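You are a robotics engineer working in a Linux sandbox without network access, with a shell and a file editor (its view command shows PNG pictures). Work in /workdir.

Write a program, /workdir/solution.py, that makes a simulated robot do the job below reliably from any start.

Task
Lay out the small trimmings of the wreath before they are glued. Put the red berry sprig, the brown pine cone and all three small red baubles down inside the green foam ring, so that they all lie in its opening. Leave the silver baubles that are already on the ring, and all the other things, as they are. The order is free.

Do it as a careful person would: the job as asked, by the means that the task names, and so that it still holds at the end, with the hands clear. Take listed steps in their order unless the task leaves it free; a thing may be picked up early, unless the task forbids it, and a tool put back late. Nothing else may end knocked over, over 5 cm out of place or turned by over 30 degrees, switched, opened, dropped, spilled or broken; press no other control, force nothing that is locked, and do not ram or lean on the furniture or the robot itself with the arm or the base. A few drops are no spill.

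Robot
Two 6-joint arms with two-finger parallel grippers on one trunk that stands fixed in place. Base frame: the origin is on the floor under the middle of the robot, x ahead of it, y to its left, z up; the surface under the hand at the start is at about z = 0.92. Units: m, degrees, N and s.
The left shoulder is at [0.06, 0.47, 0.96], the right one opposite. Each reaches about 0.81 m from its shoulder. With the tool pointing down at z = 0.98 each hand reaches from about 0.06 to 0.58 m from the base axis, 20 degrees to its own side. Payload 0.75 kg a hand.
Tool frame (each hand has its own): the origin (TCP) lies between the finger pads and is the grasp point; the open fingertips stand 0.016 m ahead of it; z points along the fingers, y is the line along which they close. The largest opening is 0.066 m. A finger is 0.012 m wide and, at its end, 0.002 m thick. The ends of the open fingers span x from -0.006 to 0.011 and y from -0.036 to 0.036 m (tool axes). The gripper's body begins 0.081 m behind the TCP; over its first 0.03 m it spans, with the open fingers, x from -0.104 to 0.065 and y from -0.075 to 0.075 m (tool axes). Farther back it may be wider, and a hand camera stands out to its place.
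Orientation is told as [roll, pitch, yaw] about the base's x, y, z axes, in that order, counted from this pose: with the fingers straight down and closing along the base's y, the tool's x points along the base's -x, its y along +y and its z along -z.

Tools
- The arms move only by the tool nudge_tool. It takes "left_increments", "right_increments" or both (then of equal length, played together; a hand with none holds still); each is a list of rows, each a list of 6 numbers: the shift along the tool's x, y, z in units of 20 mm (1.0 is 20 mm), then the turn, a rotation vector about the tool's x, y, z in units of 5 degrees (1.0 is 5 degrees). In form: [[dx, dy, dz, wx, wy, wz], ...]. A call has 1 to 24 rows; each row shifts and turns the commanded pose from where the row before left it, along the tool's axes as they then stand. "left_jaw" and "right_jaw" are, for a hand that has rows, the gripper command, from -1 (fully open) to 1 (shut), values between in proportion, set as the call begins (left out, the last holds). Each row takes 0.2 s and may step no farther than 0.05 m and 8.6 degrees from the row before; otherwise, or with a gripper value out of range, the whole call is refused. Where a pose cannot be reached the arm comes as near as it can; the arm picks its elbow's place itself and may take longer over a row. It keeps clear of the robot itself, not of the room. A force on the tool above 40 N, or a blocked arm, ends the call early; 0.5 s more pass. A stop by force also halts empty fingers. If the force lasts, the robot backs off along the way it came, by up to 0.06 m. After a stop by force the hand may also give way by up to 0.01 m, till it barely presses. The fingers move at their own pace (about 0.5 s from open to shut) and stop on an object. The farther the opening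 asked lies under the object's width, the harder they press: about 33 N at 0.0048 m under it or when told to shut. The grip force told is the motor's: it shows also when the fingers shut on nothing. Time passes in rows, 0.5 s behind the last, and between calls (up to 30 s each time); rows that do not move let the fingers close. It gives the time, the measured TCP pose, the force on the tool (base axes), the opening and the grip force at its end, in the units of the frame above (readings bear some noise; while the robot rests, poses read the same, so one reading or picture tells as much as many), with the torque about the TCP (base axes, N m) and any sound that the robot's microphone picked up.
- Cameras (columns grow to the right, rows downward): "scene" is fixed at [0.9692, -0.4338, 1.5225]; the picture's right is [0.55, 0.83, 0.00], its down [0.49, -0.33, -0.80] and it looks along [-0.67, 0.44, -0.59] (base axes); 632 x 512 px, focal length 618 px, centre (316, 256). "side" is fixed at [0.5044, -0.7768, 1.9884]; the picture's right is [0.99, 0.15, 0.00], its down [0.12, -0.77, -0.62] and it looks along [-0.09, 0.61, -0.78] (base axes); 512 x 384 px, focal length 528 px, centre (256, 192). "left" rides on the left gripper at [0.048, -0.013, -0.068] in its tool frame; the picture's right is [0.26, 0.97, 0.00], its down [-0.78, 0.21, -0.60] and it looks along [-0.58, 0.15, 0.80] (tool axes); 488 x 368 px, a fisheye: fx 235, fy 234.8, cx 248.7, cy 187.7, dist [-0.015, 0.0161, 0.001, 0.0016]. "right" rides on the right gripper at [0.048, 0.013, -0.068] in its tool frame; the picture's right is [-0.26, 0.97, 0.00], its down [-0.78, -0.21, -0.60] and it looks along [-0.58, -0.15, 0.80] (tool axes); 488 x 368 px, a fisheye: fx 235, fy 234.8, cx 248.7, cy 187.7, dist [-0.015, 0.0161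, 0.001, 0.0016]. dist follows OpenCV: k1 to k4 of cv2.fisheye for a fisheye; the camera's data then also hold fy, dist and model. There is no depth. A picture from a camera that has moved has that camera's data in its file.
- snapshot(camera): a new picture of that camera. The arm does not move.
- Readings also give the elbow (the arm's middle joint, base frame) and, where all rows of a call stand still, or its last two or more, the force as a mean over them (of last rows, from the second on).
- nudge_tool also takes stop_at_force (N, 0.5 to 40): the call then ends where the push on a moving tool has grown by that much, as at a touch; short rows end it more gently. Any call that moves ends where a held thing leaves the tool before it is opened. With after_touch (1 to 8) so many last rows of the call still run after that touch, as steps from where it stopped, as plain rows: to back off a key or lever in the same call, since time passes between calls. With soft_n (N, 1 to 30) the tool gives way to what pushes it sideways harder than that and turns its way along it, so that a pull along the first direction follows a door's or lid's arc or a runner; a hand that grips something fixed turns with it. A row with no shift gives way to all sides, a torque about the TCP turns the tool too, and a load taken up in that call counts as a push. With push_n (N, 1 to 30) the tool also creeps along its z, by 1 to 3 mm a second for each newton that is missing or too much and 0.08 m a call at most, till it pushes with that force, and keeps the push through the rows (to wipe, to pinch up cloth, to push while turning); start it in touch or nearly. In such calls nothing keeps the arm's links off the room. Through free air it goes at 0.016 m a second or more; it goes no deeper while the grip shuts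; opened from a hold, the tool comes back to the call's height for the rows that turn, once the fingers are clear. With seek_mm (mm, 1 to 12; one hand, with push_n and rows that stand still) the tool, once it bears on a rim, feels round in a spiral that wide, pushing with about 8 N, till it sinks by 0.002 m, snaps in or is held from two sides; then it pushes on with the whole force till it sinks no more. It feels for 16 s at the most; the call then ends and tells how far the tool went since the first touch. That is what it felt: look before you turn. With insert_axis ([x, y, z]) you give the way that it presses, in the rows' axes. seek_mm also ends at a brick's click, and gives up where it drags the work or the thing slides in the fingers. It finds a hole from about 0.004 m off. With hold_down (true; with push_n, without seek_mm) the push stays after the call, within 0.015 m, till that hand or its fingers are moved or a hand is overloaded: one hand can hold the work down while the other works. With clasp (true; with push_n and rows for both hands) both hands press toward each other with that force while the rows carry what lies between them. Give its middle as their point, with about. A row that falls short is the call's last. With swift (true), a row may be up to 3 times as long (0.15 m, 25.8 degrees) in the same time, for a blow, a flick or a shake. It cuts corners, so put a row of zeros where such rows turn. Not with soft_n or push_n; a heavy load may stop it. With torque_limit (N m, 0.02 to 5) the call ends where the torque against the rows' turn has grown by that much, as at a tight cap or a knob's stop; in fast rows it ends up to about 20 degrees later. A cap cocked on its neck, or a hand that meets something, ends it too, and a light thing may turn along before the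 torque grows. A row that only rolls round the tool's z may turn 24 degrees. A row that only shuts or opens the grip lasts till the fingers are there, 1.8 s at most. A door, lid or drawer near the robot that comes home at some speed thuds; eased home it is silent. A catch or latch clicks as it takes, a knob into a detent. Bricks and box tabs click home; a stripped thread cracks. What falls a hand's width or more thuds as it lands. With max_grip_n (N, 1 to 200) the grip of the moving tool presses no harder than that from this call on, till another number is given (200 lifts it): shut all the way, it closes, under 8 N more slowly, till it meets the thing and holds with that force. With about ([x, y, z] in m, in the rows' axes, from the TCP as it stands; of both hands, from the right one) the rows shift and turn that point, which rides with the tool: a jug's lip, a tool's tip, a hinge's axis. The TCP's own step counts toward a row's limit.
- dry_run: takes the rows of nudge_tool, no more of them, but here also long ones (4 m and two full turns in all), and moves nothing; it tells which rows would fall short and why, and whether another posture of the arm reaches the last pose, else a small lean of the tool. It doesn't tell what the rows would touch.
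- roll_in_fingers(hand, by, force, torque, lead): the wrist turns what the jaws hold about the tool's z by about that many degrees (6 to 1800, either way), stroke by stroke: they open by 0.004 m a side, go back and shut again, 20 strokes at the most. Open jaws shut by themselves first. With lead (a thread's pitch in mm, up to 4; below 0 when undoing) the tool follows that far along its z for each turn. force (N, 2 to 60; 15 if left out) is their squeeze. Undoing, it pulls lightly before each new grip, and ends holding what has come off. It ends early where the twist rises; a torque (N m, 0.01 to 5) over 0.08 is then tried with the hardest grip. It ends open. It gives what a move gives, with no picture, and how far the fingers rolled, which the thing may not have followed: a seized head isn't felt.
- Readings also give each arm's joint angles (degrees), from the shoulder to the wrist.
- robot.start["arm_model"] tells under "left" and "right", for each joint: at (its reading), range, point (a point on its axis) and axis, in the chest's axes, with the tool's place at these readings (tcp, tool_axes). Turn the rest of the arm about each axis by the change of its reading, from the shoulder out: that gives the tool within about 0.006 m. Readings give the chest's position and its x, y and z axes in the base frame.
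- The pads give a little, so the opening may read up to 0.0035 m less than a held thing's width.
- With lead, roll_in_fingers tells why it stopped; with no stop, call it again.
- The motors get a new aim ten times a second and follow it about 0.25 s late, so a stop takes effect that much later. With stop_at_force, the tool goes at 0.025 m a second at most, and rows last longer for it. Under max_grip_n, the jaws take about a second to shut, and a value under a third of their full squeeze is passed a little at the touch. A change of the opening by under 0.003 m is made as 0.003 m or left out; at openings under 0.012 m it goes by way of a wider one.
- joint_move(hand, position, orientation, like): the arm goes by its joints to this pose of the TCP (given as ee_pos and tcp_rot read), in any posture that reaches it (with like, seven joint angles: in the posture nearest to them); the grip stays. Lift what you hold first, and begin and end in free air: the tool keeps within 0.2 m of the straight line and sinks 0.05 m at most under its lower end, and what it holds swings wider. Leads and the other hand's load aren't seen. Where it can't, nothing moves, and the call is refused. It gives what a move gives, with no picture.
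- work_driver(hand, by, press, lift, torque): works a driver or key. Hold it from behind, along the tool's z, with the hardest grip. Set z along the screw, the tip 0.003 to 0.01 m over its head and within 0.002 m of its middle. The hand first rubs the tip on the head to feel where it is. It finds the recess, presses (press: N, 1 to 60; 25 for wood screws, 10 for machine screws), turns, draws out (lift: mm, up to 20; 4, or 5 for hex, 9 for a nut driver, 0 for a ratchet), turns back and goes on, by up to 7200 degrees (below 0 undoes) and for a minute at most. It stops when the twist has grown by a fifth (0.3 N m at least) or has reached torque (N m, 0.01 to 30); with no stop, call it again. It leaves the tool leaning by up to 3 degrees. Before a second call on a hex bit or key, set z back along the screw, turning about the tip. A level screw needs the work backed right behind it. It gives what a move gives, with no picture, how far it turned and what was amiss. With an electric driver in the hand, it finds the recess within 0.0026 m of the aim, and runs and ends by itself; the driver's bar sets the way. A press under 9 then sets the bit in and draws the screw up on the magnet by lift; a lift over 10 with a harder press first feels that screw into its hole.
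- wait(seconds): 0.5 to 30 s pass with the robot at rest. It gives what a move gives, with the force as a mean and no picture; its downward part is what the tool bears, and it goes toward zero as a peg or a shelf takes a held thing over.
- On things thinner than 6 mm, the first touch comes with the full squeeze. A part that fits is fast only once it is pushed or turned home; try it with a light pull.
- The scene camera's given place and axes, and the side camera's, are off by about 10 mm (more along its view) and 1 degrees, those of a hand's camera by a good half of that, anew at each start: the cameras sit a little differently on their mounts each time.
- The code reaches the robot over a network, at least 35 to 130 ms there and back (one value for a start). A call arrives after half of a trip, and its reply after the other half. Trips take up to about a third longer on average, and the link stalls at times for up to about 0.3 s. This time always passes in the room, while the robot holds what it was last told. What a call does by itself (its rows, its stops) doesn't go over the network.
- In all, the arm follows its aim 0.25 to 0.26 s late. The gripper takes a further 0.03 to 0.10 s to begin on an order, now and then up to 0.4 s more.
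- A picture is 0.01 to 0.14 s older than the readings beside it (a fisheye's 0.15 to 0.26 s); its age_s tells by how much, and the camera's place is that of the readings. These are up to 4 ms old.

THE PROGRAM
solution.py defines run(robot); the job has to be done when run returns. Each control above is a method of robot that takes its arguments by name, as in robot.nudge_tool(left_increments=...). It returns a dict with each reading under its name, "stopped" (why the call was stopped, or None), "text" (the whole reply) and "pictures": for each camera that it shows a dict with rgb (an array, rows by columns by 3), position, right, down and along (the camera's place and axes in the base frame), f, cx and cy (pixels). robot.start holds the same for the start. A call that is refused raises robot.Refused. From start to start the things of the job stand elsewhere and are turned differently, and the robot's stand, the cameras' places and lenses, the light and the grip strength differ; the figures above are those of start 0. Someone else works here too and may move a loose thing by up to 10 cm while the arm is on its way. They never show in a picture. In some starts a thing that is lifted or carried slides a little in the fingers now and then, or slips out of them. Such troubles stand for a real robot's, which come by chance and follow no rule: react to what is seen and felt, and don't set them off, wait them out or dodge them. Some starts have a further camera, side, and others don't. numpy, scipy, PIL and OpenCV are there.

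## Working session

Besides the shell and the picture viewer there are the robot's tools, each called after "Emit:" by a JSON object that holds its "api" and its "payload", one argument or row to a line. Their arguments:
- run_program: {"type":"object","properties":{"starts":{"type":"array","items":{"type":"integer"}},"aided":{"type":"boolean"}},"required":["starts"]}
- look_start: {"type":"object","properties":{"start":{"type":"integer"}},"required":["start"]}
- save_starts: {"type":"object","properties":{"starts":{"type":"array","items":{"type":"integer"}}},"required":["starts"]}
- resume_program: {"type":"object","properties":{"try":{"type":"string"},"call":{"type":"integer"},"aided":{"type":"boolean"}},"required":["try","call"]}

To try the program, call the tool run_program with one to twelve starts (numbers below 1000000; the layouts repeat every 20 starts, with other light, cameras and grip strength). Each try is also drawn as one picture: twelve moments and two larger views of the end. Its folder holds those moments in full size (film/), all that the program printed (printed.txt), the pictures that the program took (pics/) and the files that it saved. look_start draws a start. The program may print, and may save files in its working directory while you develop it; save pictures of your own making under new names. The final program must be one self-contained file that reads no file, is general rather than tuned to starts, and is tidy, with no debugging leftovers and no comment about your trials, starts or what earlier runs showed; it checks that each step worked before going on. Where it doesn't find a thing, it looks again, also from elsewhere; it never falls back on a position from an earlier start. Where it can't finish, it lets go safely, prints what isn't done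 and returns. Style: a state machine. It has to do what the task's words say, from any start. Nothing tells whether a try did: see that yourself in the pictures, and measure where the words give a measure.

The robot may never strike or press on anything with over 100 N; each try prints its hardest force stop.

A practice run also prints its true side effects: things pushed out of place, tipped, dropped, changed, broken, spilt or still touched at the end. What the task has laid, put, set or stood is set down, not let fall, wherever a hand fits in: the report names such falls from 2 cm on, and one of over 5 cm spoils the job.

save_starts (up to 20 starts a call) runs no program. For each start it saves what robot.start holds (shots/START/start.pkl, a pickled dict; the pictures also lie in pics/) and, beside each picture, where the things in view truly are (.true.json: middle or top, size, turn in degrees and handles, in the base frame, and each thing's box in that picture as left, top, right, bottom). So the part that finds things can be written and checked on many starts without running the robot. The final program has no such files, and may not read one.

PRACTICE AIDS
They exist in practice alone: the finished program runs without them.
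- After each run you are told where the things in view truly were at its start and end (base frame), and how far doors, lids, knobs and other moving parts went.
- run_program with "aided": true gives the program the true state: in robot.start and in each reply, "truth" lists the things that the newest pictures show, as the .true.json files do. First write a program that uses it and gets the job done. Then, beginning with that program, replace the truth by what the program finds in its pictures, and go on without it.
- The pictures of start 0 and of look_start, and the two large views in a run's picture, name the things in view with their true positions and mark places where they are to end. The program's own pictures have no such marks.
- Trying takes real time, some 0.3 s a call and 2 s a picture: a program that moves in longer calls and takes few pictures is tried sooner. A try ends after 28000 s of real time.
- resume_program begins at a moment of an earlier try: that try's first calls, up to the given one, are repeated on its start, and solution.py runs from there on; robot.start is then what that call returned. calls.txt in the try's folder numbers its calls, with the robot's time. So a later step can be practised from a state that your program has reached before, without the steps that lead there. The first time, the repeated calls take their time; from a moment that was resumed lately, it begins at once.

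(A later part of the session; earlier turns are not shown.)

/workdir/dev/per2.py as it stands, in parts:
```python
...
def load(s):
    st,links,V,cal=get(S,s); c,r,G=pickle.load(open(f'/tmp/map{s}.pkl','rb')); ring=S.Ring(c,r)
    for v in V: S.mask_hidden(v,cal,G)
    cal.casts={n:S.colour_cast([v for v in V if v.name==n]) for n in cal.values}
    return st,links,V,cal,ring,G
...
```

```bash
cd /workdir && cat src/p4_planner.py
```

```text
# ---------------------------------------------------------------------------- planning

HAND_BOXES = np.array([[[-0.020, -0.076, -0.100], [0.025, 0.076, -0.070]],      # finger rail
                       [[0.025, -0.030, -0.095], [0.057, 0.030, -0.066]],       # camera
                       [[-0.104, -0.030, -0.135], [0.065, 0.030, -0.081]],      # body
                       [[-0.036, -0.036, -0.235], [0.036, 0.036, -0.081]]])     # wrist
ARM_RADIUS = 0.038
LEAST_SPARE, EASY_SPARE = 0.012, 0.024      # reach left over at the limit, and where the arm moves freely
TIP_CLEARANCE = 0.003
RELEASE_GAP = 0.014
YAWS = np.radians(np.arange(0, 360, 15))
GRIPS = np.radians([(0, 0)] + [(tilt, spin) for tilt in (11, 19, 26, 32, 38, 44)
                               for spin in (0, 15, -15, 30, -30, 60, -60, 90, -90, 180)
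                               if abs(np.sin(np.radians(tilt)) * np.sin(np.radians(spin))) < 0.23])


def box_distance(a, b, c):
    """Signed distance to a box from the signed distances to its three pairs of faces."""
    outside = np.sqrt(np.maximum(a, 0) ** 2 + np.maximum(b, 0) ** 2 + np.maximum(c, 0) ** 2)
    return outside + np.minimum(np.maximum(np.maximum(a, b), c), 0)


def hand_gaps(positions, axes, opening, spheres, boxes):
    """Distance between the hand at each of its poses and each of the spheres."""
    local = (spheres[:, :3] - positions[:, None]).astype(np.float32) @ axes.astype(np.float32)
    x, y, z = np.moveaxis(local, -1, 0).copy()
    depth, across = np.clip(TIP_Z - z, 0, 0.064), np.abs(y) - float(opening) / 2
    gaps = box_distance(0.94 * (np.abs(x - float(PAD[0])) - 0.006 - 0.36 * depth),
                        np.maximum(-across, 0.93 * (across - 0.002 - 0.41 * depth)),
                        np.maximum(z - TIP_Z, -0.072 - z))
    for low, high in boxes.tolist():
        gaps = np.minimum(gaps, box_distance(*(np.maximum(a - value, value - b)
                                               for value, a, b in zip((x, y, z), low, high))))
    return gaps - spheres[:, 3]


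def hand_gap(positions, axes, opening, spheres, boxes=HAND_BOXES):
    return hand_gaps(positions, axes, opening, spheres, boxes).min(1, initial=1.0)


def arm_gap(link, positions, axes, spheres):
    elbow, wrist = link.joints(positions, axes)
    gaps = []
    for end in (wrist, link.shoulder):
        way, offset = (end - elbow)[:, None], spheres[:, :3] - elbow[:, None]
        share = np.clip((offset * way).sum(-1) / (way ** 2).sum(-1), 0, 1)
        gaps.append(norm(offset - share[..., None] * way) - spheres[:, 3] - ARM_RADIUS)
    return np.minimum(*gaps).min(1, initial=1.0)


def sphere_gap(bodies, spheres):
    """Least distance between the spheres and each body, itself a set of spheres."""
    gaps = norm(bodies[..., None, :3] - spheres[:, :3]) - bodies[..., None, 3] - spheres[:, 3]
    return gaps.min((-2, -1), initial=1.0)


def near(spheres, positions, distance):
    """The spheres that come within that level distance of any of the positions."""
    cells = np.unique(np.round(positions[:, :2] / 0.02), axis=0) * 0.02
    return spheres[norm(spheres[:, None, :2] - cells).min(1, initial=1.0) < distance + spheres[:, 3] + 0.015]


def tightness(gap, ample=0.03):
    """The cost of a gap: none when ample, and rising steeply toward a touch."""
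    return np.maximum(1 - gap / ample, 0) ** 2 + 1.5 * np.maximum(1 - 2.2 * gap / ample, 0) ** 2


def holding_pose(link, kind, points, yaws, grips):
    """Poses that hold a thing of this kind at the points, with the fingertips off the table."""
    shape = np.broadcast_shapes(points.shape[:-1], np.shape(yaws), grips.shape[:-1])
    poses = np.zeros(shape + (6,))
    poses[..., 3:5] = grips[..., :1] * heading(yaws - grips[..., 1])[..., :2]
    poses[..., 5] = yaws
    axes = axes_of(poses)
    tips = np.array([corner for side in (-1, 1) for corner in finger_corners(kind.opening, side)[:4]])
    position = points - axes @ PAD
    sunk = TABLE_Z + TIP_CLEARANCE - position[..., 2] - (axes[..., 2, :] @ tips.T).min(-1)
    poses[..., :3] = position + axes[..., 2] * (np.maximum(sunk, 0) / axes[..., 2, 2])[..., None]
    bearing = link.bearing(poses[..., :3] - link.hand * axes[..., 2])
    poses[..., 5] = bearing + wrap(yaws - bearing)
    return poses


def shifted(link, poses, axes, shift):
    """The poses shifted, and drawn toward the shoulder so that a stretched arm stretches no farther."""
    spare = np.clip(link.spare(poses[..., :3], axes), 0.005, EASY_SPARE)
    position = link.pull_in(poses[..., :3] + shift, axes, spare)
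    return np.concatenate([position, np.broadcast_to(poses[..., 3:], position.shape)], -1)


def raised(link, poses, height):
    return shifted(link, poses, axes_of(poses), np.multiply.outer(height, UP))


def backed(link, poses, distance):
    """The poses drawn back along the fingers."""
    axes = axes_of(poses)
    return shifted(link, poses, axes, -distance * axes[..., 2])


def look_pose(link, point, height, twist=0.0, least_tilt=0.0):
    """The most upright pose at that height from which the hand's camera sees the point well."""
    bearing = link.bearing(point)
    for tilt in np.radians(np.arange(least_tilt, 41, 2)):
        pose = np.r_[0, 0, 0, tilt * heading(bearing)[:2], bearing + twist]
        axes = axes_of(pose)
        camera, sight = axes @ [0.048, 0, -0.068], axes @ [-0.21, 0, 0.98]
        pose[:3] = point + sight * (height + camera[2] - point[2]) / sight[2] - camera
        within = link.pull_in(pose[:3], axes, 0.03)
        if np.allclose(within, pose[:3]):
            break
    return np.r_[within, pose[3:]]


def posture_cost(link, poses):
    """The cost of reaching far, leaning and rolling; infinite where the arm can't take the pose."""
    axes = axes_of(poses)
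    elbow, wrist = link.joints(poses[..., :3], axes)
    spare, roll = link.spare(poses[..., :3], axes), np.abs(poses[..., 5] - link.bearing(wrist))
    bend = np.arccos(np.clip((unit(wrist - elbow) * axes[..., 2]).sum(-1), -1, 1))
    body_height = poses[..., 2] + np.minimum(*(axes[..., 2, :] @ [x, 0, -0.081] for x in (-0.104, 0.065))) - TABLE_Z
    cost = (0.25 * tightness(spare, 0.04) + 0.15 * norm(poses[..., 3:5]) ** 2 + 0.01 * roll ** 2
            + 2.5 * axes[..., 2, 1] ** 2 + tightness(body_height))
    possible = (spare > LEAST_SPARE) & (spare < 0.4) & (roll < np.radians(140)) & (bend < np.radians(105))
    return np.where(possible, cost, np.inf)


def lie(kind, points, yaws):
    """The spheres of things of this kind at the points."""
    body = np.array(kind.body)
    centres = points[..., None, :] + body[:, :1] * heading(yaws)[..., None, :] + body[:, 2:3] * UP
    return np.concatenate([centres, np.broadcast_to(body[:, 3:], centres.shape[:-1] + (1,))], -1)


@dataclass
class Move:
    """One hand takes a thing at the pick pose and sets it down at a point, turned to a yaw."""
    thing: Trimming
    hand: str
    grip: int
    way: int                # 1 where the thing's x points against the hand's yaw
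    pick: np.ndarray
    place: np.ndarray
    point: np.ndarray
    yaw: float
    cost: float
    before: "Move" = None   # the other hand's move that first brings the thing within reach


class Options:
    """All the moves that are open to one thing."""

    def __init__(self, moves):
        self.moves, self.relief = moves, 0.0
        if moves:
            self.kind = moves[0].thing.kind
            self.places, points, yaws, self.own_costs = (np.array([getattr(move, name) for move in moves])
                                                         for name in ("place", "point", "yaw", "cost"))
            self.axes, self.bodies = axes_of(self.places), lie(self.kind, points, yaws)

    def crowding(self, bodies, moves=slice(None)):
        """What bodies that are already laid add to the moves' costs: shape (moves, bodies)."""
        spheres = bodies.reshape(-1, 4)
        by_hand = hand_gaps(self.places[moves, :3], self.axes[moves], self.kind.width + RELEASE_GAP, spheres,
                            HAND_BOXES[1:2])
        own = self.bodies[moves][:, :, None]
        by_body = (norm(own[..., :3] - spheres[:, :3]) - own[..., 3] - spheres[:, 3]).min(1)
        return sum(tightness(gaps.reshape(len(gaps), len(bodies), -1).min(2, initial=1.0), ample)
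                   for gaps, ample in ((by_hand, 0.022), (by_body, 0.02)))

    def costs(self, laid):
        """The moves' costs among the spheres of the things already laid."""
        if not self.moves:
            return np.zeros(0)
        return self.own_costs + (self.crowding(laid[None])[:, 0] if len(laid) else 0)


class Planner:
    """Chooses grips, places and paths that keep the hand clear of all that is on the table."""
    EXTRA_COST, HOPELESS = 0.3, 3.0         # of handling a thing once more; of a move not worth trying

    def __init__(self, links, table):
        self.links, self.table, self.ring_costs = links, table, {}
        self.random = np.random.default_rng(0)
        cells = FINE.xy[::8, ::8].reshape(-1, 2)
        from_ring = norm(cells - table.ring.centre[:2])
        self.ring_cells = cells[from_ring < table.ring.radius - 0.045]
        cells = FINE.xy[::10, ::10][table.inland[::10, ::10] > 0.03]
        shared = np.max([norm(cells - link.shoulder[:2]) - link.reach for link in links.values()], 0) < 0.11
        self.relay_cells = cells[shared & (norm(cells - table.ring.centre[:2]) > table.ring.radius + 0.05)]

    def pose_cost(self, hand, poses, opening, others, backing=False):
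        """The cost of coming down to these poses and of leaving them."""
        link, table, flat = self.links[hand], self.table, poses.reshape(-1, 6)
        cost = posture_cost(link, flat)
        live = np.flatnonzero(cost < 1.0)
        cost[cost >= 1.0] = np.inf
        if not len(live):
            return cost.reshape(poses.shape[:-1])
        gaps, rough = np.ones(len(live)), np.ones(len(live))
        axes = axes_of(flat[live])
        low = near(np.vstack([table.ring.spheres(), others]), flat[live], 0.12)
        clutter = near(table.clutter, flat[live], 0.07)
        ways = [(raised, height) for height in (0.0, 0.025, 0.05, 0.08)]
        for way, distance in ways + [(backed, distance) for distance in (0.025, 0.05, 0.08) if backing]:
            positions = way(link, flat[live], distance)[:, :3]
            gaps = np.minimum(gaps, hand_gap(positions, axes, opening, table.globes))
            if distance < (0.06 if way is backed else 0.01):
                gaps = np.minimum(gaps, arm_gap(link, positions, axes, table.globes))
                gaps = np.minimum(gaps, hand_gap(positions, axes, opening, low, HAND_BOXES[1:3]) + 0.003)
                rough = np.minimum(rough, hand_gap(positions, axes, opening, clutter, HAND_BOXES[1:3]))
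        cost[live] += tightness(gaps) + 0.3 * np.clip(1 - rough / 0.02, 0, 2)
        return cost.reshape(poses.shape[:-1])

    def picks(self, hand, thing, others):
        """The best pose and its cost for each grip and each way round: shapes (grips, 2, ...)."""
        kind = thing.kind
        twists = np.linspace(-kind.twist, kind.twist, 25 if kind is BAUBLE else 7)
        yaws = thing.yaw + np.array([[0], [np.pi]]) + twists
        poses = holding_pose(self.links[hand], kind, thing.centre, yaws, GRIPS[:, None, None])
        cost = self.pose_cost(hand, poses, kind.opening, others, backing=True)
        if kind is not BAUBLE:
            cost += 0.2 * (twists / kind.twist) ** 2
        if kind is SPRIG:
            cost += 25 * axes_of(poses)[..., 2, 1] ** 2
        best = cost.argmin(-1)[..., None]
        return np.take_along_axis(poses, best[..., None], 2)[:, :, 0], np.take_along_axis(cost, best, 2)[:, :, 0]

    def spots(self, hand, kind, cells, opening, others, backing=False):
        """Poses and costs for a thing at the cells: shapes (cells, yaws, grips, ...)."""
        points = np.c_[cells, np.full(len(cells), TABLE_Z + kind.height)]
        poses = holding_pose(self.links[hand], kind, points[:, None, None], YAWS[:, None], GRIPS)
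        bodies = lie(kind, points[:, None], YAWS)
        fit = tightness(sphere_gap(bodies, np.vstack([self.table.fixtures, others])), 0.025)
        fit += tightness(sphere_gap(bodies + [0, 0, 0.04, 0], self.table.globes), 0.015)
        fit = np.stack([fit, np.roll(fit, len(YAWS) // 2, 1)], -1)
        return points, poses, self.pose_cost(hand, poses, opening, others, backing)[..., None] + fit[:, :, None]

    def ring_spots(self, hand, kind):
        if (hand, kind) not in self.ring_costs:
            self.ring_costs[hand, kind] = self.spots(hand, kind, self.ring_cells, kind.width + RELEASE_GAP, NO_SPHERES)
        return self.ring_costs[hand, kind]

    def moves(self, hand, thing, picks, spots, count=400):
        """The cheapest moves, one for each spot and yaw."""
        (pick_poses, pick_costs), (points, poses, costs) = picks, spots
        total = np.moveaxis(costs + pick_costs, -1, 2)[:, :, :1 if thing.kind is BAUBLE else 2]
        best, grips = total.min(-1), total.argmin(-1)
        order = np.argsort(best + 0.2 * self.random.random(best.shape), axis=None)[:count]
        return [Move(thing, hand, grip, way, pick_poses[grip, way], poses[cell, yaw, grip], points[cell],
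                     YAWS[yaw] + way * np.pi, best[cell, yaw, way])
                for cell, yaw, way, grip in zip(*np.unravel_index(order, best.shape), grips.ravel()[order])
                if best[cell, yaw, way] < self.HOPELESS]

    def relayed_moves(self, thing, giver, taker, picks, others):
        """The taker's moves into the ring, each after the giver's move to a spot that both reach."""
        kind = thing.kind
        points, poses, costs = self.spots(giver, kind, self.relay_cells, kind.width + RELEASE_GAP, others)
        room = np.minimum(sphere_gap(lie(kind, points[:, None], YAWS), np.vstack([self.table.clutter, others])),
                          FINE.look_up(self.table.inland, points)[:, None] - kind.height)
        costs += tightness(room, 0.07 if kind is CONE else 0.05)[..., None, None]
        handovers = self.moves(giver, thing, picks, (points, poses, costs))
        if not handovers:
            return []
        taking = self.spots(taker, kind, self.relay_cells, kind.opening, others, backing=True)[2]
        if kind is BAUBLE:
            taking[:] = taking.min(1, keepdims=True)
        both = []
        for move in handovers:
            cell, yaw = norm(points - move.point).argmin(), int(round(move.yaw / YAWS[1]))
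            both.append(move.cost + np.stack([taking[cell, (yaw + way * len(YAWS) // 2) % len(YAWS), :, way]
                                              for way in (0, 1)], -1))
        costs, best = np.min(both, 0) + self.EXTRA_COST * (1.3 + 4 * thing.handled), np.argmin(both, 0)
        moves = self.moves(taker, thing, (picks[0], costs), self.ring_spots(taker, kind))
        for move in moves:
            move.before = handovers[best[move.grip, move.way]]
        return moves

    def options(self, thing, pending):
        """The thing's moves into the ring, and how much easier they get once its neighbours are gone."""
        others, laid = self.table.obstacles(without=[thing]), self.table.spheres(without=[thing, *pending])
        picks = {hand: self.picks(hand, thing, others) for hand in HANDS}
        options = Options([move for hand in HANDS
                           for move in self.moves(hand, thing, picks[hand], self.ring_spots(hand, thing.kind))])
        if thing not in pending:
            return options
        if options.costs(laid).min(initial=np.inf) > self.EXTRA_COST and len(self.relay_cells):
            giver, taker = sorted(HANDS, key=lambda hand: picks[hand][1].min())
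            options = Options(options.moves + self.relayed_moves(thing, giver, taker, picks[giver], others))
        if options.moves:
            best = options.moves[options.costs(laid).argmin()]
            best = best.before or best
            alone = self.picks(best.hand, thing, laid)[1]
            options.relief = picks[best.hand][1][best.grip, best.way] - min(alone[best.grip, best.way], 9)
            if thing.kind is not BAUBLE:
                options.relief += tightness(sphere_gap(thing.spheres(), others), 0.02)
        return options

    def layout(self, leaders, jobs, laid):
        """The total cost and the first move of the best layout found; the leaders go before the jobs.

        For each of some orders, every job in turn takes its best move, given those of the others."""
        alone = {job: job.costs(laid) for job in leaders + jobs}
        best_total, best_move = np.inf, None

        @cache
        def crowding(job, other, choice, other_first):
            if other_first:
                return job.crowding(other.bodies[[choice]])[:, 0]
            return other.crowding(job.bodies, [choice])[0]

        for _ in range(20 * len(jobs)):
            order, choices = leaders + [jobs[index] for index in self.random.permutation(len(jobs))], {}
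            own = {job: alone[job] - (0 if job is order[0] else job.relief) for job in order}
            for scatter in (1.5, 0.0, 0.0):
                total = 3 * order[0].relief
                for rank in self.random.permutation(len(order)):
                    job = order[rank]
                    shared = sum(crowding(job, other, choice, order.index(other) < rank)
                                 for other, choice in choices.items() if other is not job)
                    costs = own[job] + own[job] ** 2 + shared
                    choices[job] = (costs + shared + job.places[:, :2] @ self.random.normal(0, scatter, 2)).argmin()
                    total += costs[choices[job]]
            first = order[0].moves[choices[order[0]]]
            if total < best_total and first.cost < self.HOPELESS:
                best_total, best_move = total, first
        return best_total, best_move

    def next_move(self, pending):
        """The next move for the things still to be laid, or None; it may shift one that is in their way."""
        jobs = [options for options in (self.options(thing, pending) for thing in pending) if options.moves]
        best_total, best_move = self.layout([], jobs, self.table.spheres(without=pending))
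        for thing in self.table.things:
            if thing not in pending and best_total > 2 * self.EXTRA_COST:
                shift = self.options(thing, pending)
                if shift.moves:
                    total, move = self.layout([shift], jobs, self.table.spheres(without=[thing, *pending]))
                    total += self.EXTRA_COST * (1 + thing.handled)
                    if total < best_total:
                        best_total, best_move = total, move
        return best_move and (best_move.before or best_move)

    def follow(self, move, turned):
        """Fit the pick pose to where the thing lies now; returns whether it is still about as good."""
        thing, others = move.thing, self.table.obstacles(without=[move.thing])
        pick = holding_pose(self.links[move.hand], thing.kind, thing.centre, move.pick[5] + turned, GRIPS[move.grip])
        cost = self.pose_cost(move.hand, pick, thing.kind.opening, others, backing=True)
        move.pick = pick
        return cost < move.cost + 0.25

    def route(self, hand, start, goal, margin, load=NO_SPHERES, least_lift=0.0):
        """Poses that lead from the start to above the goal, as low as the margin allows.

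        The load is the thing in the hand, as spheres in the tool frame; it is kept over the table."""
        link, table = self.links[hand], self.table
        share, lifts = np.linspace(0, 1, 21)[:, None], np.arange(least_lift, 0.2, 0.008)
        aside = np.r_[np.cross(UP, goal[:3] - start[:3]), 0, 0, 0]
        spares = np.linspace(*(min(link.spare(pose[:3], axes_of(pose)), EASY_SPARE) for pose in (start, goal)), len(share))
        best_cost, best_path = np.inf, None
        for bow in (0.0, 0.15, -0.15, 0.3, -0.3) + ((0.5, -0.5, 0.7, -0.7) if len(load) else ()):
            line = start + share * (goal - start) + bow * 4 * share * (1 - share) * aside
            line[:, :3] = link.pull_in(line[:, :3], axes_of(line), spares)
            poses = np.array([raised(link, line, lift) for lift in lifts]).reshape(-1, 6)
            positions, axes = poses[:, :3], axes_of(poses)
            spheres = near(np.vstack([table.fixtures, table.spheres(), table.clutter]), poses, 0.14)
            bodies = np.concatenate([positions[:, None] + load[:, :3] @ np.swapaxes(axes, 1, 2),
                                     np.broadcast_to(load[:, 3:], (len(poses), len(load), 1))], -1)
            opening = 2 * load[0, 3] if len(load) else FULL_OPENING
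            gaps = np.min([hand_gap(positions, axes, opening, spheres), sphere_gap(bodies, spheres),
                           arm_gap(link, positions, axes, table.globes)], 0).reshape(len(lifts), -1)
            gaps = np.minimum.accumulate(gaps[::-1])[::-1]
            needed = lifts[(gaps >= np.minimum(margin, gaps[-1])).argmax(0)]
            apart = norm(line[:, None, :2] - line[:, :2])
            needed = (needed - 0.8 * np.maximum(apart - norm(np.diff(line[:, :2], axis=0)).max(), 0)).max(1)
            path = raised(link, line, needed)
            cost = needed.mean() + 0.03 * abs(bow) + 5 * max(margin - gaps[-1].min(), 0)
            if len(load):
                cost += 0.5 * needed.max() + 0.15 * (FINE.look_up(table.inland, path) < 0.03).mean()
            if cost < best_cost:
                best_cost, best_path = cost, path
        return best_path
```

```bash
cd /workdir && cat src/p5_rig.py src/p6_job.py dev/logtail.py; cat dev/ed.py dev/sm.py; ls runs
```

```text
# ---------------------------------------------------------------------------- motion

TRAVEL, CARRY, CREEP = 0.15, 0.09, 0.04     # top speeds, m/s


class Rig:
    """The robot, its newest readings, and the pose that each arm was last told."""
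    ROW_TIME, ROW_TURN, MOVING_ROWS, STILL_ROWS = 0.2, np.radians(6.5), 22, 2
    ROW_UNITS = np.repeat([0.02, np.radians(5)], 3)
    TOUCH_FORCE = 13                            # upward, more than the joints' friction feigns
    SHOULDER_PLAY = np.radians([-0.1, 2.0])     # the lead that its friction takes, sinking and rising

    def __init__(self, robot):
        self.robot, self.reply = robot, robot.start
        self.links = {hand: Linkage(robot.start, hand) for hand in HANDS}
        self.fixed_cameras = [name for name in robot.start["pictures"] if name not in HANDS]
        self.calibration = Calibration(self.links, [*self.fixed_cameras, *HANDS])
        self.commands = {hand: read_tool(robot.start, hand) for hand in HANDS}

    def pose(self, hand):
        """Where the tool truly is."""
        position, axes = self.calibration.true_tool(hand, *read_tool(self.reply, hand))
        link = self.links[hand]
        return pose_of(position, axes, link.bearing(link.joints(position, axes)[1]))

    def spare(self, hand):
        return self.links[hand].spare(*read_tool(self.reply, hand))

    def opening(self, hand):
        return self.reply[hand + "_grip_width"]

    def look(self, name):
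        view = View(name, self.robot.snapshot(camera=name)["pictures"][name], self.reply, self.links)
        self.calibration.place([view])
        return view

    def _commands(self, hand, poses):
        """The commands that bring the soft arm to the true poses, one after the other.

        They lead by what the arm lags now, fading along the way, and cross the shoulder's play
        where that joint turns back."""
        link, read, told = self.links[hand], read_tool(self.reply, hand), self.commands[hand]
        shift, twist = told[0] - read[0], Rotation.from_matrix(told[1] @ read[1].T).as_rotvec()
        last = link.elevation(*read)
        lead = first_lead = link.elevation(*told) - last
        for pose in poses:
            position, axes = self.calibration.reading_for(hand, pose[:3], axes_of(pose))
            kept, elevation = np.exp(-(norm(position - read[0]) / 0.15) ** 2), link.elevation(position, axes)
            limits = np.r_[self.SHOULDER_PLAY, kept * first_lead]
            lead, last = np.clip(lead + 3 * (elevation - last), limits.min(), limits.max()), elevation
            position, axes = link.elevated(position + kept * shift, turn(kept * twist) @ axes, lead - kept * first_lead)
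            yield link.pull_in(position, axes, 0.003), axes

    def _send(self, hand, commands, **options):
        """Play one row for each command and come to rest; returns whether all rows were played."""
        rows, (position, axes) = [], self.commands[hand]
        for next_position, next_axes in commands + commands[-1:] * self.STILL_ROWS:
            rotation = Rotation.from_matrix(axes.T @ next_axes).as_rotvec()
            row = np.r_[(next_position - position) @ axes, rotation]
            row /= max(1, norm(row[:3]) / 0.049, norm(row[3:]) / np.radians(8.5))
            position, axes = position + axes @ row[:3], axes @ turn(row[3:])
            rows.append(np.round(row / self.ROW_UNITS, 6).tolist())
        try:
            self.reply = self.robot.nudge_tool(**{hand + "_increments": rows}, **options)
        except self.robot.Refused:
            return False
        whole = not self.reply["stopped"] and not any("out of reach" in key for key in self.reply)
        self.commands[hand] = (position, axes) if whole else read_tool(self.reply, hand)
        return whole

    def glide(self, hand, waypoints, speed):
        """Take the tool through the waypoints, easing in and out."""
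        path = np.vstack([self.pose(hand), waypoints])
        steps = np.diff(path, axis=0)
        marks = np.cumsum(np.r_[0, np.maximum(norm(steps[:, :3]) / (speed * self.ROW_TIME),
                                              norm(steps[:, 3:]) / self.ROW_TURN) + 1e-6])
        calls = int(np.ceil(1.5 * marks[-1] / self.MOVING_ROWS))
        share = np.linspace(0, 1, max(3, int(np.ceil(1.5 * marks[-1] / calls))) + 1)[1:]
        for call in range(calls):
            at = (call + share ** 2 * (3 - 2 * share)) * marks[-1] / calls
            poses = np.stack([np.interp(at, marks, column) for column in path.T], 1)
            if not self._send(hand, list(self._commands(hand, poses))):
                return False
        return True

    def fold(self, hand, least_spare):
        """Bend an arm that has less reach to spare than that, one joint at a time.

        Drawn straight in, a stretched arm's friction reads as a force that stops it."""
        link, pose = self.links[hand], self.pose(hand)
        if self.spare(hand) >= least_spare:
            return
        now, wanted = 2 * np.arccos(1 - np.maximum([self.spare(hand), least_spare + 0.008], 0) / link.reach)
        rise = (wanted - now) / 2 + 0.07
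        for angles in (np.linspace([0, 0], [rise, 0], 5), np.linspace([rise, 0], [rise - 0.03, wanted - now], 5)):
            path = [np.r_[link.folded(pose[:3], axes_of(pose), *pair), pose[3:]] for pair in angles[1:]]
            if not self.glide(hand, path, CARRY):
                return
            self.robot.note(hand, path[-1], self, 'fold')  #DEV

    def miss(self, hand, pose):
        return norm((pose - self.pose(hand))[:3])

    def settle(self, hand, pose, tolerance, tries):
        """Creep to a pose, correcting till the tool is that near, bears on something or the tries
        are used up. Returns whether it came within 0.012 m."""
        for _ in range(tries):
            if self.miss(hand, pose) < tolerance:
                break
            blocked = not self.glide(hand, pose, CREEP) and self.spare(hand) > EASY_SPARE
            self.robot.note(hand, pose, self)  #DEV
            if blocked or self.reply[hand + "_ft_force"][2] > self.TOUCH_FORCE:
                break
        return self.miss(hand, pose) < max(tolerance, 0.012)

    def set_jaws(self, hand, opening, **options):
        options[hand + "_jaw"] = float(np.clip(1 - 2 * opening / FULL_OPENING, -1, 1))
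        return self._send(hand, [self.commands[hand]] * 3, **options)


# ---------------------------------------------------------------------------- the job

class State(Enum):
    SURVEY = auto()
    CHOOSE = auto()
    APPROACH = auto()
    GRASP = auto()
    LIFT = auto()
    CARRY = auto()
    SET_DOWN = auto()
    RELEASE = auto()
    HITCH = auto()
    RECOVER = auto()
    FINISH = auto()


class Job:
    """The state machine: each state is a method that returns the next state."""
    MOST_SURVEYS, MOST_IDLE_SURVEYS, MOST_MOVES, MOST_HITCHES = 20, 6, 40, 4
    GRIP_FORCE, LIFT_HEIGHT = 12, 0.036
    # Where each hand looks: offset from the ring (y to its own side), height, twist, least tilt.
    LOOKS = (((-0.06, 0.28), 1.14, 0.0, 0), ((0.0, 0.25), 1.13, -1.1, 0),
             ((0.12, 0.26), 1.13, 0.6, 24), ((0.0, 0.04), 1.17, 0.0, 0))

    def __init__(self, robot):
        self.rig = Rig(robot)
        self.table = self.planner = self.reference = None
        self.move = self.load = None
        self.surveys = self.idle_surveys = self.moves = self.hitches = 0
        self.fresh = False          # whether nothing has been done since the last survey
        self.taking_back = False    # whether the thing in the hand is on its way back to where it lay
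        self.laid = []              # the trimmings as they were set down
        self.slipped = set()        # the kinds of which one has slipped out of the fingers
        self.random = np.random.default_rng(0)

    def run(self):
        state = State.SURVEY
        while state is not State.FINISH:
            self.rig.robot.tag = state.name  #DEV
            self.rig.robot.say('%.0f' % self.rig.reply['time_s'], state.name)  #DEV
            state = getattr(self, state.name.lower())()
        self.finish()

    # ---- helpers

    def travel(self, hand, goal):
        """Take the empty hand to a pose, over all that is known to be in the way."""
        for least_spare in (0.02, 0.04, 0.06):
            self.rig.fold(hand, least_spare)
            path = [] if self.planner is None else self.planner.route(hand, self.rig.pose(hand), goal, 0.045)
            if self.rig.glide(hand, [*path, goal], TRAVEL):
                return True
        return False

    def park(self, but=None):
        """Take the hands clear of the table; returns whether they got there."""
        poses = {hand: np.array([0.22, 0.40 * link.side, 1.17, 0, 0, 0]) for hand, link in self.rig.links.items()}
        return all([self.rig.miss(hand, pose) < 0.05 or self.travel(hand, pose)
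                    for hand, pose in poses.items() if hand != but])

    def withdraw(self, hand):
        """Raise the hand from what is between its fingers, then open them fully."""
        rig = self.rig
        path = raised(rig.links[hand], rig.pose(hand), np.linspace(0.02, 0.08, 4))
        for _ in range(3):
            if rig.glide(hand, path[path[:, 2] >= min(rig.pose(hand)[2], path[-1, 2])], CARRY):
                break
        rig.set_jaws(hand, FULL_OPENING)

    def look_closely(self, hand):
        """Take a picture with the hand's camera; returns the trimmings that it shows."""
        view = self.rig.look(hand)
        mask_hidden(view, self.rig.calibration, self.table.globes)
        self.rig.calibration.refine(view, self.reference)
        return self.table.update(view)

    def ring_moved(self):
        return self.table.ring_moved(self.rig.look(self.reference.name))

    def holding(self):
        kind = self.move.thing.kind
        return kind.least_width < self.rig.opening(self.move.hand) < kind.opening - 0.003

    def fallen(self):
        """The trimmings that lie inside the ring without having been set down there."""
        return [thing for thing in self.table.things if thing.kind in self.slipped and self.table.ring.encloses(thing)
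                and not any(laid.kind is thing.kind and norm(laid.centre - thing.centre) < 0.02 for laid in self.laid)]

    # ---- states

    def survey(self):
        """Look at the table from all sides, calibrate once, and map what is on it."""
        if self.surveys == self.MOST_SURVEYS or self.idle_surveys == self.MOST_IDLE_SURVEYS:
            return State.FINISH
        rig, spread = self.rig, 0.04 * bool(self.idle_surveys)
        self.surveys += 1
        self.idle_surveys += 1
        self.park()
        views = [rig.look(name) for name in rig.fixed_cameras]
        ring = find_ring(views, {view.name: colour_cast([view]) for view in views})
        middle = np.r_[(0.5, 0.0) if ring is None else ring.centre[:2], TABLE_Z]
        for hand, link in rig.links.items():
            if not self.park(but=hand):
                return State.SURVEY
            for (x, y), height, twist, tilt in self.LOOKS:
                point = middle + np.r_[[x, y * link.side] + self.random.uniform(-spread, spread, 2), 0]
                self.travel(hand, look_pose(link, point, height, twist * link.side, tilt))
                views.append(rig.look(hand))
        if not rig.calibration.fitted:
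            rig.calibration.survey(views)
        table = Table(views, rig.calibration) if rig.calibration.fitted else None
        if table is None or table.ring is None:
            return State.SURVEY
        self.table, self.planner, self.reference, self.fresh = table, Planner(rig.links, table), views[0], True
        rig.robot.say('   ', [(t.kind.name[0], *t.centre[:2].round(3).tolist(), round(np.degrees(t.yaw))) for t in table.things], table.ring.centre[:2].round(3), len(table.globes))  #DEV
        return State.CHOOSE

    def choose(self):
        """Pick the next move; only a new survey may say that none is left."""
        pending = self.table.outside() + self.fallen()
        all_found = len(self.table.things) == sum(kind.count for kind in KINDS)
        if all_found and self.fresh and not pending or self.moves == self.MOST_MOVES:
            return State.FINISH
        if not pending or not (all_found or self.fresh):
            return State.SURVEY
        self.moves += 1
        self.move, self.hitches, self.taking_back = self.planner.next_move(pending), 0, False
        m = self.move; m and self.rig.robot.say('   ', m.hand, m.thing.kind.name, m.thing.centre[:2].round(3), '->', m.point[:2].round(3), 'grip', np.degrees(GRIPS[m.grip]), 'cost %.2f' % m.cost)  #DEV
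        return State.SURVEY if self.move is None else State.APPROACH

    def approach(self):
        """Come near the thing in two steps, and find it again at each."""
        rig, move, thing = self.rig, self.move, self.move.thing
        hand, link = move.hand, self.rig.links[move.hand]
        self.fresh = False
        if not self.park(but=hand) or not self.travel(hand, backed(link, move.pick, 0.11)) or self.ring_moved():
            return State.RECOVER
        for distance in (0.11, 0.05):
            centre, yaw = thing.centre, thing.yaw
            if not rig.settle(hand, backed(link, move.pick, distance), 0.03, 1) or thing not in self.look_closely(hand):
                rig.robot.say('    not seen')  #DEV
                return State.RECOVER
            turned = thing.turn_from(yaw)
            rig.robot.say('      seen', np.round((thing.centre - centre)[:2] * 1000, 1), round(np.degrees(turned)))  #DEV
            if norm(thing.centre - centre) > 0.02 or abs(turned) > 0.4 or not self.planner.follow(move, turned):
                rig.glide(hand, backed(link, rig.pose(hand), 0.11 - distance), CARRY)
                return State.CHOOSE
        return State.GRASP

    def grasp(self):
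        """Lower the open fingers round the thing and shut them."""
        rig, move = self.rig, self.move
        hand, link = move.hand, self.rig.links[move.hand]
        rig.set_jaws(hand, move.thing.kind.opening)
        for distance, tolerance, tries in ((0.035, 0.003, 2), (0.012, 0.002, 1), (0.0, 0.002, 3)):
            if not rig.settle(hand, backed(link, move.pick, distance), tolerance, tries):
                return State.RECOVER
        rig.set_jaws(hand, 0.0, max_grip_n=self.GRIP_FORCE)
        rig.robot.note(hand, move.pick, rig, 'shut')  #DEV
        if not self.holding():
            return State.RECOVER
        move.pick, spheres = rig.pose(hand), move.thing.spheres()
        move.place[2] = move.pick[2] + 0.001
        self.load = np.c_[(spheres[:, :3] - move.pick[:3]) @ axes_of(move.pick), spheres[:, 3]]
        self.table.things.remove(move.thing)
        return State.LIFT

    def lift(self):
        """Raise the thing clear of the table; it goes back if the ring is no longer where it was."""
        rig, move = self.rig, self.move
        start = rig.pose(move.hand)
        heights = np.linspace(0, max(move.pick[2] + self.LIFT_HEIGHT - start[2], 0), 5)[1:]
        if not rig.glide(move.hand, raised(rig.links[move.hand], start, heights), CARRY) or not self.holding():
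            return State.HITCH
        rig.robot.note(move.hand, raised(rig.links[move.hand], start, heights[-1]), rig, 'lift')  #DEV
        if not self.taking_back and self.ring_moved():
            move.place, self.taking_back = move.pick, True
        return State.CARRY

    def carry(self):
        """Take the thing, low over the table, to above its place."""
        rig, move = self.rig, self.move
        rig.fold(move.hand, 0.035 if self.hitches else 0.017)
        start = rig.pose(move.hand)
        start[2] = move.pick[2]
        path = self.planner.route(move.hand, start, move.place, 0.02, self.load, self.LIFT_HEIGHT)
        rig.robot.say('      path z', np.round((path[::2, 2] - start[2]) * 1000), 'len %.2f' % norm(np.diff(path[:, :2], axis=0)).sum())  #DEV
        if not self.holding() or not rig.glide(move.hand, path, CARRY) or not self.holding():
            return State.HITCH
        rig.robot.note(move.hand, path[-1], rig, 'carry')  #DEV
        return State.SET_DOWN

    def set_down(self):
        """Lower the thing to the height at which it was taken."""
        rig, move = self.rig, self.move
        hand, link = move.hand, self.rig.links[move.hand]
        above = rig.pose(hand)[2] - move.place[2]
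        if above > 0.05 and not rig.glide(hand, raised(link, move.place, np.linspace(above, 0.035, 5)[1:]), CARRY):
            return State.HITCH
        for height, tolerance, tries in ((0.035, 0.006, 1), (0.012, 0.003, 2), (0.0, 0.002, 3)):
            if not self.holding() or not rig.settle(hand, raised(link, move.place, height), tolerance, tries):
                return State.HITCH
        return State.RELEASE if self.holding() else State.HITCH

    def release(self):
        """Let go, rise, and see where the thing lies."""
        rig, move, thing = self.rig, self.move, self.move.thing
        hand, link = move.hand, self.rig.links[move.hand]
        rig.set_jaws(hand, rig.opening(hand) + RELEASE_GAP)
        rig.robot.note(hand, move.place, rig, 'open')  #DEV
        self.withdraw(hand)
        if self.taking_back:
            return State.SURVEY
        thing.centre, thing.yaw, thing.doubt = move.point, move.yaw, 1.0
        thing.handled += 1
        self.table.things.append(thing)
        self.laid.append(thing)
        self.idle_surveys = 0
        self.travel(hand, look_pose(link, move.point, 1.13))
        seen = self.look_closely(hand)
        rig.robot.say('      placed', thing in seen, np.round((thing.centre - move.point)[:2] * 1000), round(np.degrees(thing.turn_from(move.yaw))), len(self.table.things))  #DEV
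        return State.CHOOSE if thing in seen else State.SURVEY

    def hitch(self):
        """After a stop on the way, try once more, then return the thing to where it lay."""
        self.rig.robot.note(self.move.hand, self.move.place, self.rig, 'hitch')  #DEV
        self.hitches += 1
        if not self.holding() or self.hitches > self.MOST_HITCHES:
            self.slipped.add(self.move.thing.kind)
            return State.RECOVER
        if self.hitches > 1:
            self.move.place, self.taking_back = self.move.pick, True
        return State.LIFT

    def recover(self):
        """Open the hand, draw it up and look again."""
        rig, hand, kind = self.rig, self.move.hand, self.move.thing.kind
        rig.set_jaws(hand, max(rig.opening(hand), kind.width + RELEASE_GAP))
        self.withdraw(hand)
        return State.SURVEY

    def finish(self):
        """Take the hands clear and say how the job stands."""
        self.park()
        things = [] if self.table is None else self.table.things
        inside = [thing.kind for thing in things if self.table.ring.encloses(thing)]
        missing = [f"{kind.count - inside.count(kind)} x {kind.name}"
                   for kind in KINDS if inside.count(kind) < kind.count]
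        if missing:
            print("Not done; not seen inside the ring:", ", ".join(missing))
        else:
            print("Done: all five trimmings lie inside the ring.")
        for kind in self.slipped:
            print(f"A {kind.name} slipped out of the fingers on the way.")


def run(robot):
    Job(robot).run()


import pickle as _pickle, traceback as _tb
class _Log:
    def __init__(s, robot):
        s._r = robot; s.start = robot.start; s.Refused = robot.Refused; s.log = [('start', None, robot.start, None)]; s.tag = ''
        s.f = open('debug.txt', 'w')
    def say(s, *a):
        print(*a, file=s.f, flush=True)
    def note(s, hand, pose, rig, what='try'):
        e = rig.pose(hand) - pose; link = rig.links[hand]; read = read_tool(rig.reply, hand)
        F = np.array(rig.reply[hand + '_ft_force'])
        s.say('      %-6s err %5.1f %5.1f %5.1f' % (what, *(e[:3] * 1000)), 'lag %3.0f %3.0f %3.0f' % tuple((rig.commands[hand][0] - read[0]) * 1000),
              'lead %4.1f' % np.degrees(link.elevation(*rig.commands[hand]) - link.elevation(*read)), 'F %2.0f z %3.0f' % (norm(F), F[2]),
              's %.0f' % min(99, 1000 * rig.spare(hand)), 'w %.1f %.0fN' % (rig.opening(hand) * 1000, rig.reply[hand + '_finger_force']), (rig.reply['stopped'] or '')[:60])
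    def __getattr__(s, name):
        def call(**k):
            r = getattr(s._r, name)(**k); s.log.append((name + ':' + s.tag, k, r, None))
            if r.get('stopped'): s.say('   STOP', r['time_s'], r['stopped'])
            return r
        return call
_run = run
def run(robot):
    r = _Log(robot)
    try: _run(r)
    finally: _pickle.dump(r.log, open('log.pkl', 'wb'))
def edit(p, pairs):
    p='/workdir/'+p; s=open(p).read()
    for a,b in pairs:
        assert s.count(a)==1,(p,a,s.count(a))
        s=s.replace(a,b)
    open(p,'w').write(s)
def between(p,a,b,new):
    p='/workdir/'+p; s=open(p).read(); i=s.index(a); j=s.index(b,i) if b else len(s); open(p,'w').write(s[:i]+new+s[j:])
import sys,re
# compact story of runs
for run in sys.argv[1:]:
    out=[]; state=''
    for l in open(f'/workdir/runs/{run}/debug.txt'):
        w=l.split()
        if re.match(r'\d+ [A-Z_]+$',l):
            state=w[1]
            if state in('SURVEY','HITCH','RECOVER'): out.append('%s@%s'%(state[:3],w[0]))
        elif w[0] in('left','right'):
            m=re.match(r'\s*(\w)\w+ (\w)\w+ \w+ \[(.*?)\] -> \[(.*?)\] grip \[(.*?)\] cost (.*)',l)
            f=lambda s:','.join('%.0f'%(float(x)*100) for x in s.split())
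            out.append('| %s%s %s>%s t%s c%s'%(m[1].upper(),m[2],f(m[3]),f(m[4]),'/'.join(x[:-1] for x in m[5].split()),m[6]))
        elif w[0].startswith('[('): out.append(''.join(re.findall(r"\('(\w)'",l)))
        elif w[0]=='seen':
            x=[float(v) for v in re.findall(r'-?[\d.]+',l)]
            if abs(x[0])>4 or abs(x[1])>4 or abs(x[2])>12: out.append('seen(%.0f,%.0f,%.0f)'%tuple(x))
        elif w[0]=='not': out.append('NOTSEEN')
        elif w[0]=='STOP': out.append('STOP(%s)'%('slip' if 'left the tool' in l else 'force' if '40 N' in l else l[20:90]))
        elif w[0]=='shut': out.append('w'+w[-2][:2]+('' if max(abs(float(v)) for v in w[2:5])<3.5 else '(%s,%s,%s)'%tuple(w[2:5])))
        elif w[0]=='path': out.append('h%.0f'%max(float(v) for v in re.search(r'\[(.*?)\]',l)[1].split()))
        elif w[0]=='fold' and out[-1]!='fold': out.append('fold')
        elif w[0]=='open':
            if max(abs(float(v)) for v in w[2:5])>3.5: out.append('open(%s,%s,%s)'%tuple(w[2:5]))
        elif w[0]=='placed':
            x=[float(v) for v in re.findall(r'-?[\d.]+',l)]
            if w[1]!='True' or abs(x[0])>6 or abs(x[1])>6 or x[3]!=5: out.append('placed%s(%.0f,%.0f,%.0f)n%d'%(w[1][0],*x))
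    print(run[4:],' '.join(out))
002_start0
003_start0
003_start6
004_start12
005_start13
005_start14
005_start7
005_start8
006_start0
006_start1
006_start10
006_start13
006_start17
006_start18
006_start19
006_start2
006_start3
006_start5
006_start7
006_start9
007_start3
008_start3
008_start8
009_start0
009_start12
009_start13
009_start5
009_start7
009_start8
010_start7
011_start14
011_start17
011_start18
011_start5
011_start6
011_start7
```

```bash
cd /workdir && cat > /tmp/a.py <<'E'
import pickle,numpy as np
log=pickle.load(open('runs/011_start14/log.pkl','rb'))
st=log[0][2]
print(st['arm_model']['left']['range'], st['arm_model']['left']['at'])
for i,(n,k,r,_) in enumerate(log):
    if i and any('out of reach' in x for x in r):
        print(i,n,len(k.get('left_increments',k.get('right_increments',[]))));print(r['text'][:900]); print()
E
python3 /tmp/a.py; head -40 runs/011_start14/debug.txt; cat dev/probe_stretch.py
```

```text
[[-175.0, 175.0], [-104.0, 70.0], [0.0, 0.0], [2.0, 178.0], [-175.0, 175.0], [-105.0, 126.0], [-175.0, 175.0]] [60.92, 29.41, 0.0, 30.41, -0.06, 120.96, 60.84]
1 nudge_tool:SURVEY 13
time_s: 2.1
left_ee_pos: [0.2564, 0.1166, 1.1995]
left_tcp_rot: [-0.7, -0.6, 0.0]
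left_ft_force: [12.2, -21.9, 17.8]
left_ft_torque: [-0.22, -0.2, 0.04]
left_grip_width: 0.066
left_finger_force: 0.2
left_joint angles: [61.0, 20.5, 0.0, 32.8, -0.2, 125.8, 60.9]
left_elbow: [0.1379, 0.3292, 1.22]
left hand out of reach, approached as far as the arm can: row 7 (row 7: joint 5 at its end (1 is at the shoulder); short by 0.016 m and 0.0 degrees)
right_ee_pos: [0.3043, -0.1817, 1.1444]
right_tcp_rot: [-0.5, 0.2, 0.0]
right_ft_force: [-3.6, -3.3, -3.7]
right_ft_torque: [0.2, -0.19, -0.01]
right_grip_width: 0.066
right_finger_force: 0.0
right_joint angles: [49.8, 6.8, 0.0, 65.1, -0.1, 108.7, 49.8]
right_elbow: [0.1211, -0.3982, 1.2511]
left joints allow a turn about the tool's z of: [230.0, -110.0]
chest position: [-0.0001, -0.0001, 0.96]
chest axes: [[1.0, 0.0, 0.0], [0.0, 1.0, 0.0], [0.0, 0.0,

0 SURVEY
    [('r', 0.449, 0.158, 0), ('r', 0.577, -0.389, 0), ('r', 0.416, -0.261, 0), ('p', 0.638, -0.295, 23), ('b', 0.489, 0.218, 88)] [ 0.543 -0.043] 7
52 CHOOSE
    right red bauble [ 0.416 -0.261] -> [ 0.618 -0.048] grip [44.  0.] cost 0.54
52 APPROACH
      seen [-0.  -0.1] 0
      try    err  -3.7  -3.1  -2.1 lag   3   2   0 lead -0.7 F 12 z  -0 s 99 w 66.0 0N 
      seen [ 0.  -0.1] 0
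90 GRASP
      try    err  -1.0  -0.4   0.5 lag   3   3  -1 lead -0.8 F 12 z  -1 s 99 w 54.0 0N 
      try    err  -0.2   1.3  -0.1 lag   3   1  -1 lead -0.8 F 12 z   0 s 99 w 54.0 0N 
      try    err  -0.1  -0.4  -1.7 lag   4   2   1 lead -0.6 F 12 z   1 s 99 w 54.0 0N 
      shut   err   1.5   0.1  -0.3 lag   2   1  -1 lead -0.5 F  7 z   0 s 99 w 32.4 11N 
100 LIFT
      lift   err  -2.4  -0.2   5.6 lag   3   1  12 lead  0.8 F 10 z -10 s 99 w 32.4 11N 
102 CARRY
      path z [36. 36. 36. 45. 52. 53. 53. 53. 53. 45. 45.] len 0.35
      carry  err   0.8  -1.7  -1.5 lag  -0   2   1 lead -0.4 F 33 z  -6 s 19 w 32.4 11N 
111 SET_DOWN
      try    err   0.7  -0.6   1.4 lag  -1   3  -0 lead  0.1 F 13 z   0 s 17 w 32.4 12N 
      try    err   0.2   0.9  -3.1 lag  -1   2   0 lead  0.3 F 13 z   7 s 19 w 32.4 11N 
      try    err  -0.2   0.6  -3.5 lag  -1   1  18 lead  1.7 F 15 z  -6 s 19 w 32.4 11N 
      try    err  -1.3   0.2  -2.0 lag   0   1  -2 lead  0.0 F 32 z  -2 s 19 w 32.4 11N 
      try    err  -0.0   0.9  -1.5 lag   0  -0   1 lead  0.4 F 23 z  -2 s 19 w 32.4 11N 
119 RELEASE
      open   err   0.9   1.2  -1.4 lag  -1  -1   1 lead  0.6 F  8 z   4 s 19 w 46.6 0N 
      fold   err   0.4   1.0  -2.3 lag  -3  -2  26 lead  1.9 F  9 z  -9 s 17 w 65.5 0N 
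      fold   err  -0.2  -0.9   6.3 lag   0   1  -3 lead -0.0 F 11 z   7 s 28 w 65.5 0N 
      placed True [-1. -2.] 0 5
132 CHOOSE
    right pine cone [ 0.638 -0.295] -> [ 0.606 -0.108] grip [26.  0.] cost 0.56
132 APPROACH
      seen [-1.  -0.2] 3
      try    err   1.1  -2.0  -2.2 lag   0   2   0 lead -0.1 F  3 z   3 s 68 w 65.5 0N 
      seen [0.2 0.3] 0
142 GRASP
      try    err  -2.5  -0.2  -0.6 lag   3   2   1 lead -0.3 F 17 z  -2 s 68 w 61.4 0N 
      try    err   0.4   1.7   0.7 lag   2   0   1 lead -0.1 F 15 z   0 s 64 w 61.4 0N 
      try    err   0.3  -0.1  -2.2 lag   2   0   3 lead  0.2 F 21 z  -2 s 64 w 61.4 0N 
      try    err   1.4   1.1  -1.0 lag   0  -1  14 lead  1.4 F 14 z   2 s 63 w 61.4 0N 

def run(robot):
    import pickle, types
    L = pickle.load(open('/workdir/runs/009_start7/log.pkl', 'rb'))
    now = robot.start; robot.start = L[0][2]
    rig = Rig(robot); hand = 'right'; link = rig.links[hand]
    p, R = rig.commands[hand]
    for n, k, r, _ in L[1:217]:
        for row in (k or {}).get('right_increments', []):
            p = p + R @ np.array(row[:3]) * .02; R = R @ turn(np.radians(np.array(row[3:]) * 5))
    rig.commands[hand] = (p, R); rig.reply = now
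    def spare(): return 1000 * (link.reach - norm(link.joints(*read_tool(rig.reply, hand))[1] - link.shoulder))
    def at(pose, s): return np.r_[link.pull_in(pose[:3] + .05 * heading(link.bearing(pose)), axes_of(pose), s), pose[3:]]
    def rep(what, ok): print(what, ok, 'spare %.0f z %.3f F %.0f' % (spare(), rig.pose(hand)[2], norm(np.array(rig.reply[hand + '_ft_force']))), (rig.reply['stopped'] or '')[:18])
    P = rig.pose(hand); P[2] = 1.07
    rep('start', True)
    def fold():
        a = rig.pose(hand); pos, axes = a[:3], axes_of(a)
        elbow, wrist = link.joints(pos, axes); axis = link.screws(pos, axes)[1][0]
        up = lambda s, e: np.r_[link.shoulder + turn(-s * axis) @ (elbow - link.shoulder + turn(e * axis) @ (wrist - elbow)) + pos - wrist, a[3:]]
        ok = rig.glide(hand, [up(s, 0) for s in np.linspace(0, .2, 5)[1:]], CARRY); rep('  arc', ok)
        ok = rig.glide(hand, [up(.2 - .03 * s, .3 * s) for s in np.linspace(0, 1, 5)[1:]], CARRY); rep('  flex', ok)
    for speed in (0.04, 0.01):
        rep('in %g' % speed, rig.glide(hand, at(P, .04), speed))
    if spare() < 30: fold()
    for s in (.025, .018, .012, .008):
        for speed in (.15, .03):
            rig.glide(hand, at(P, .05), .03)
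            rep('out to %g at %g' % (s, speed), rig.glide(hand, at(P, s), speed))
            ok = rig.glide(hand, at(P, .05), speed); rep('in', ok)
            if not ok:
                if speed > .1: fold()
                else:
                    g = at(P, .05); r = rig.reply
                    rig.reply = robot.joint_move(hand=hand, position=g[:3].tolist(), orientation=r[hand + '_tcp_rot'], like=r[hand + '_joint angles'])
                    rep('  joint_move', not rig.reply['stopped']); print((rig.pose(hand) - g).round(3)); rig.commands[hand] = (g[:3], axes_of(g))
```

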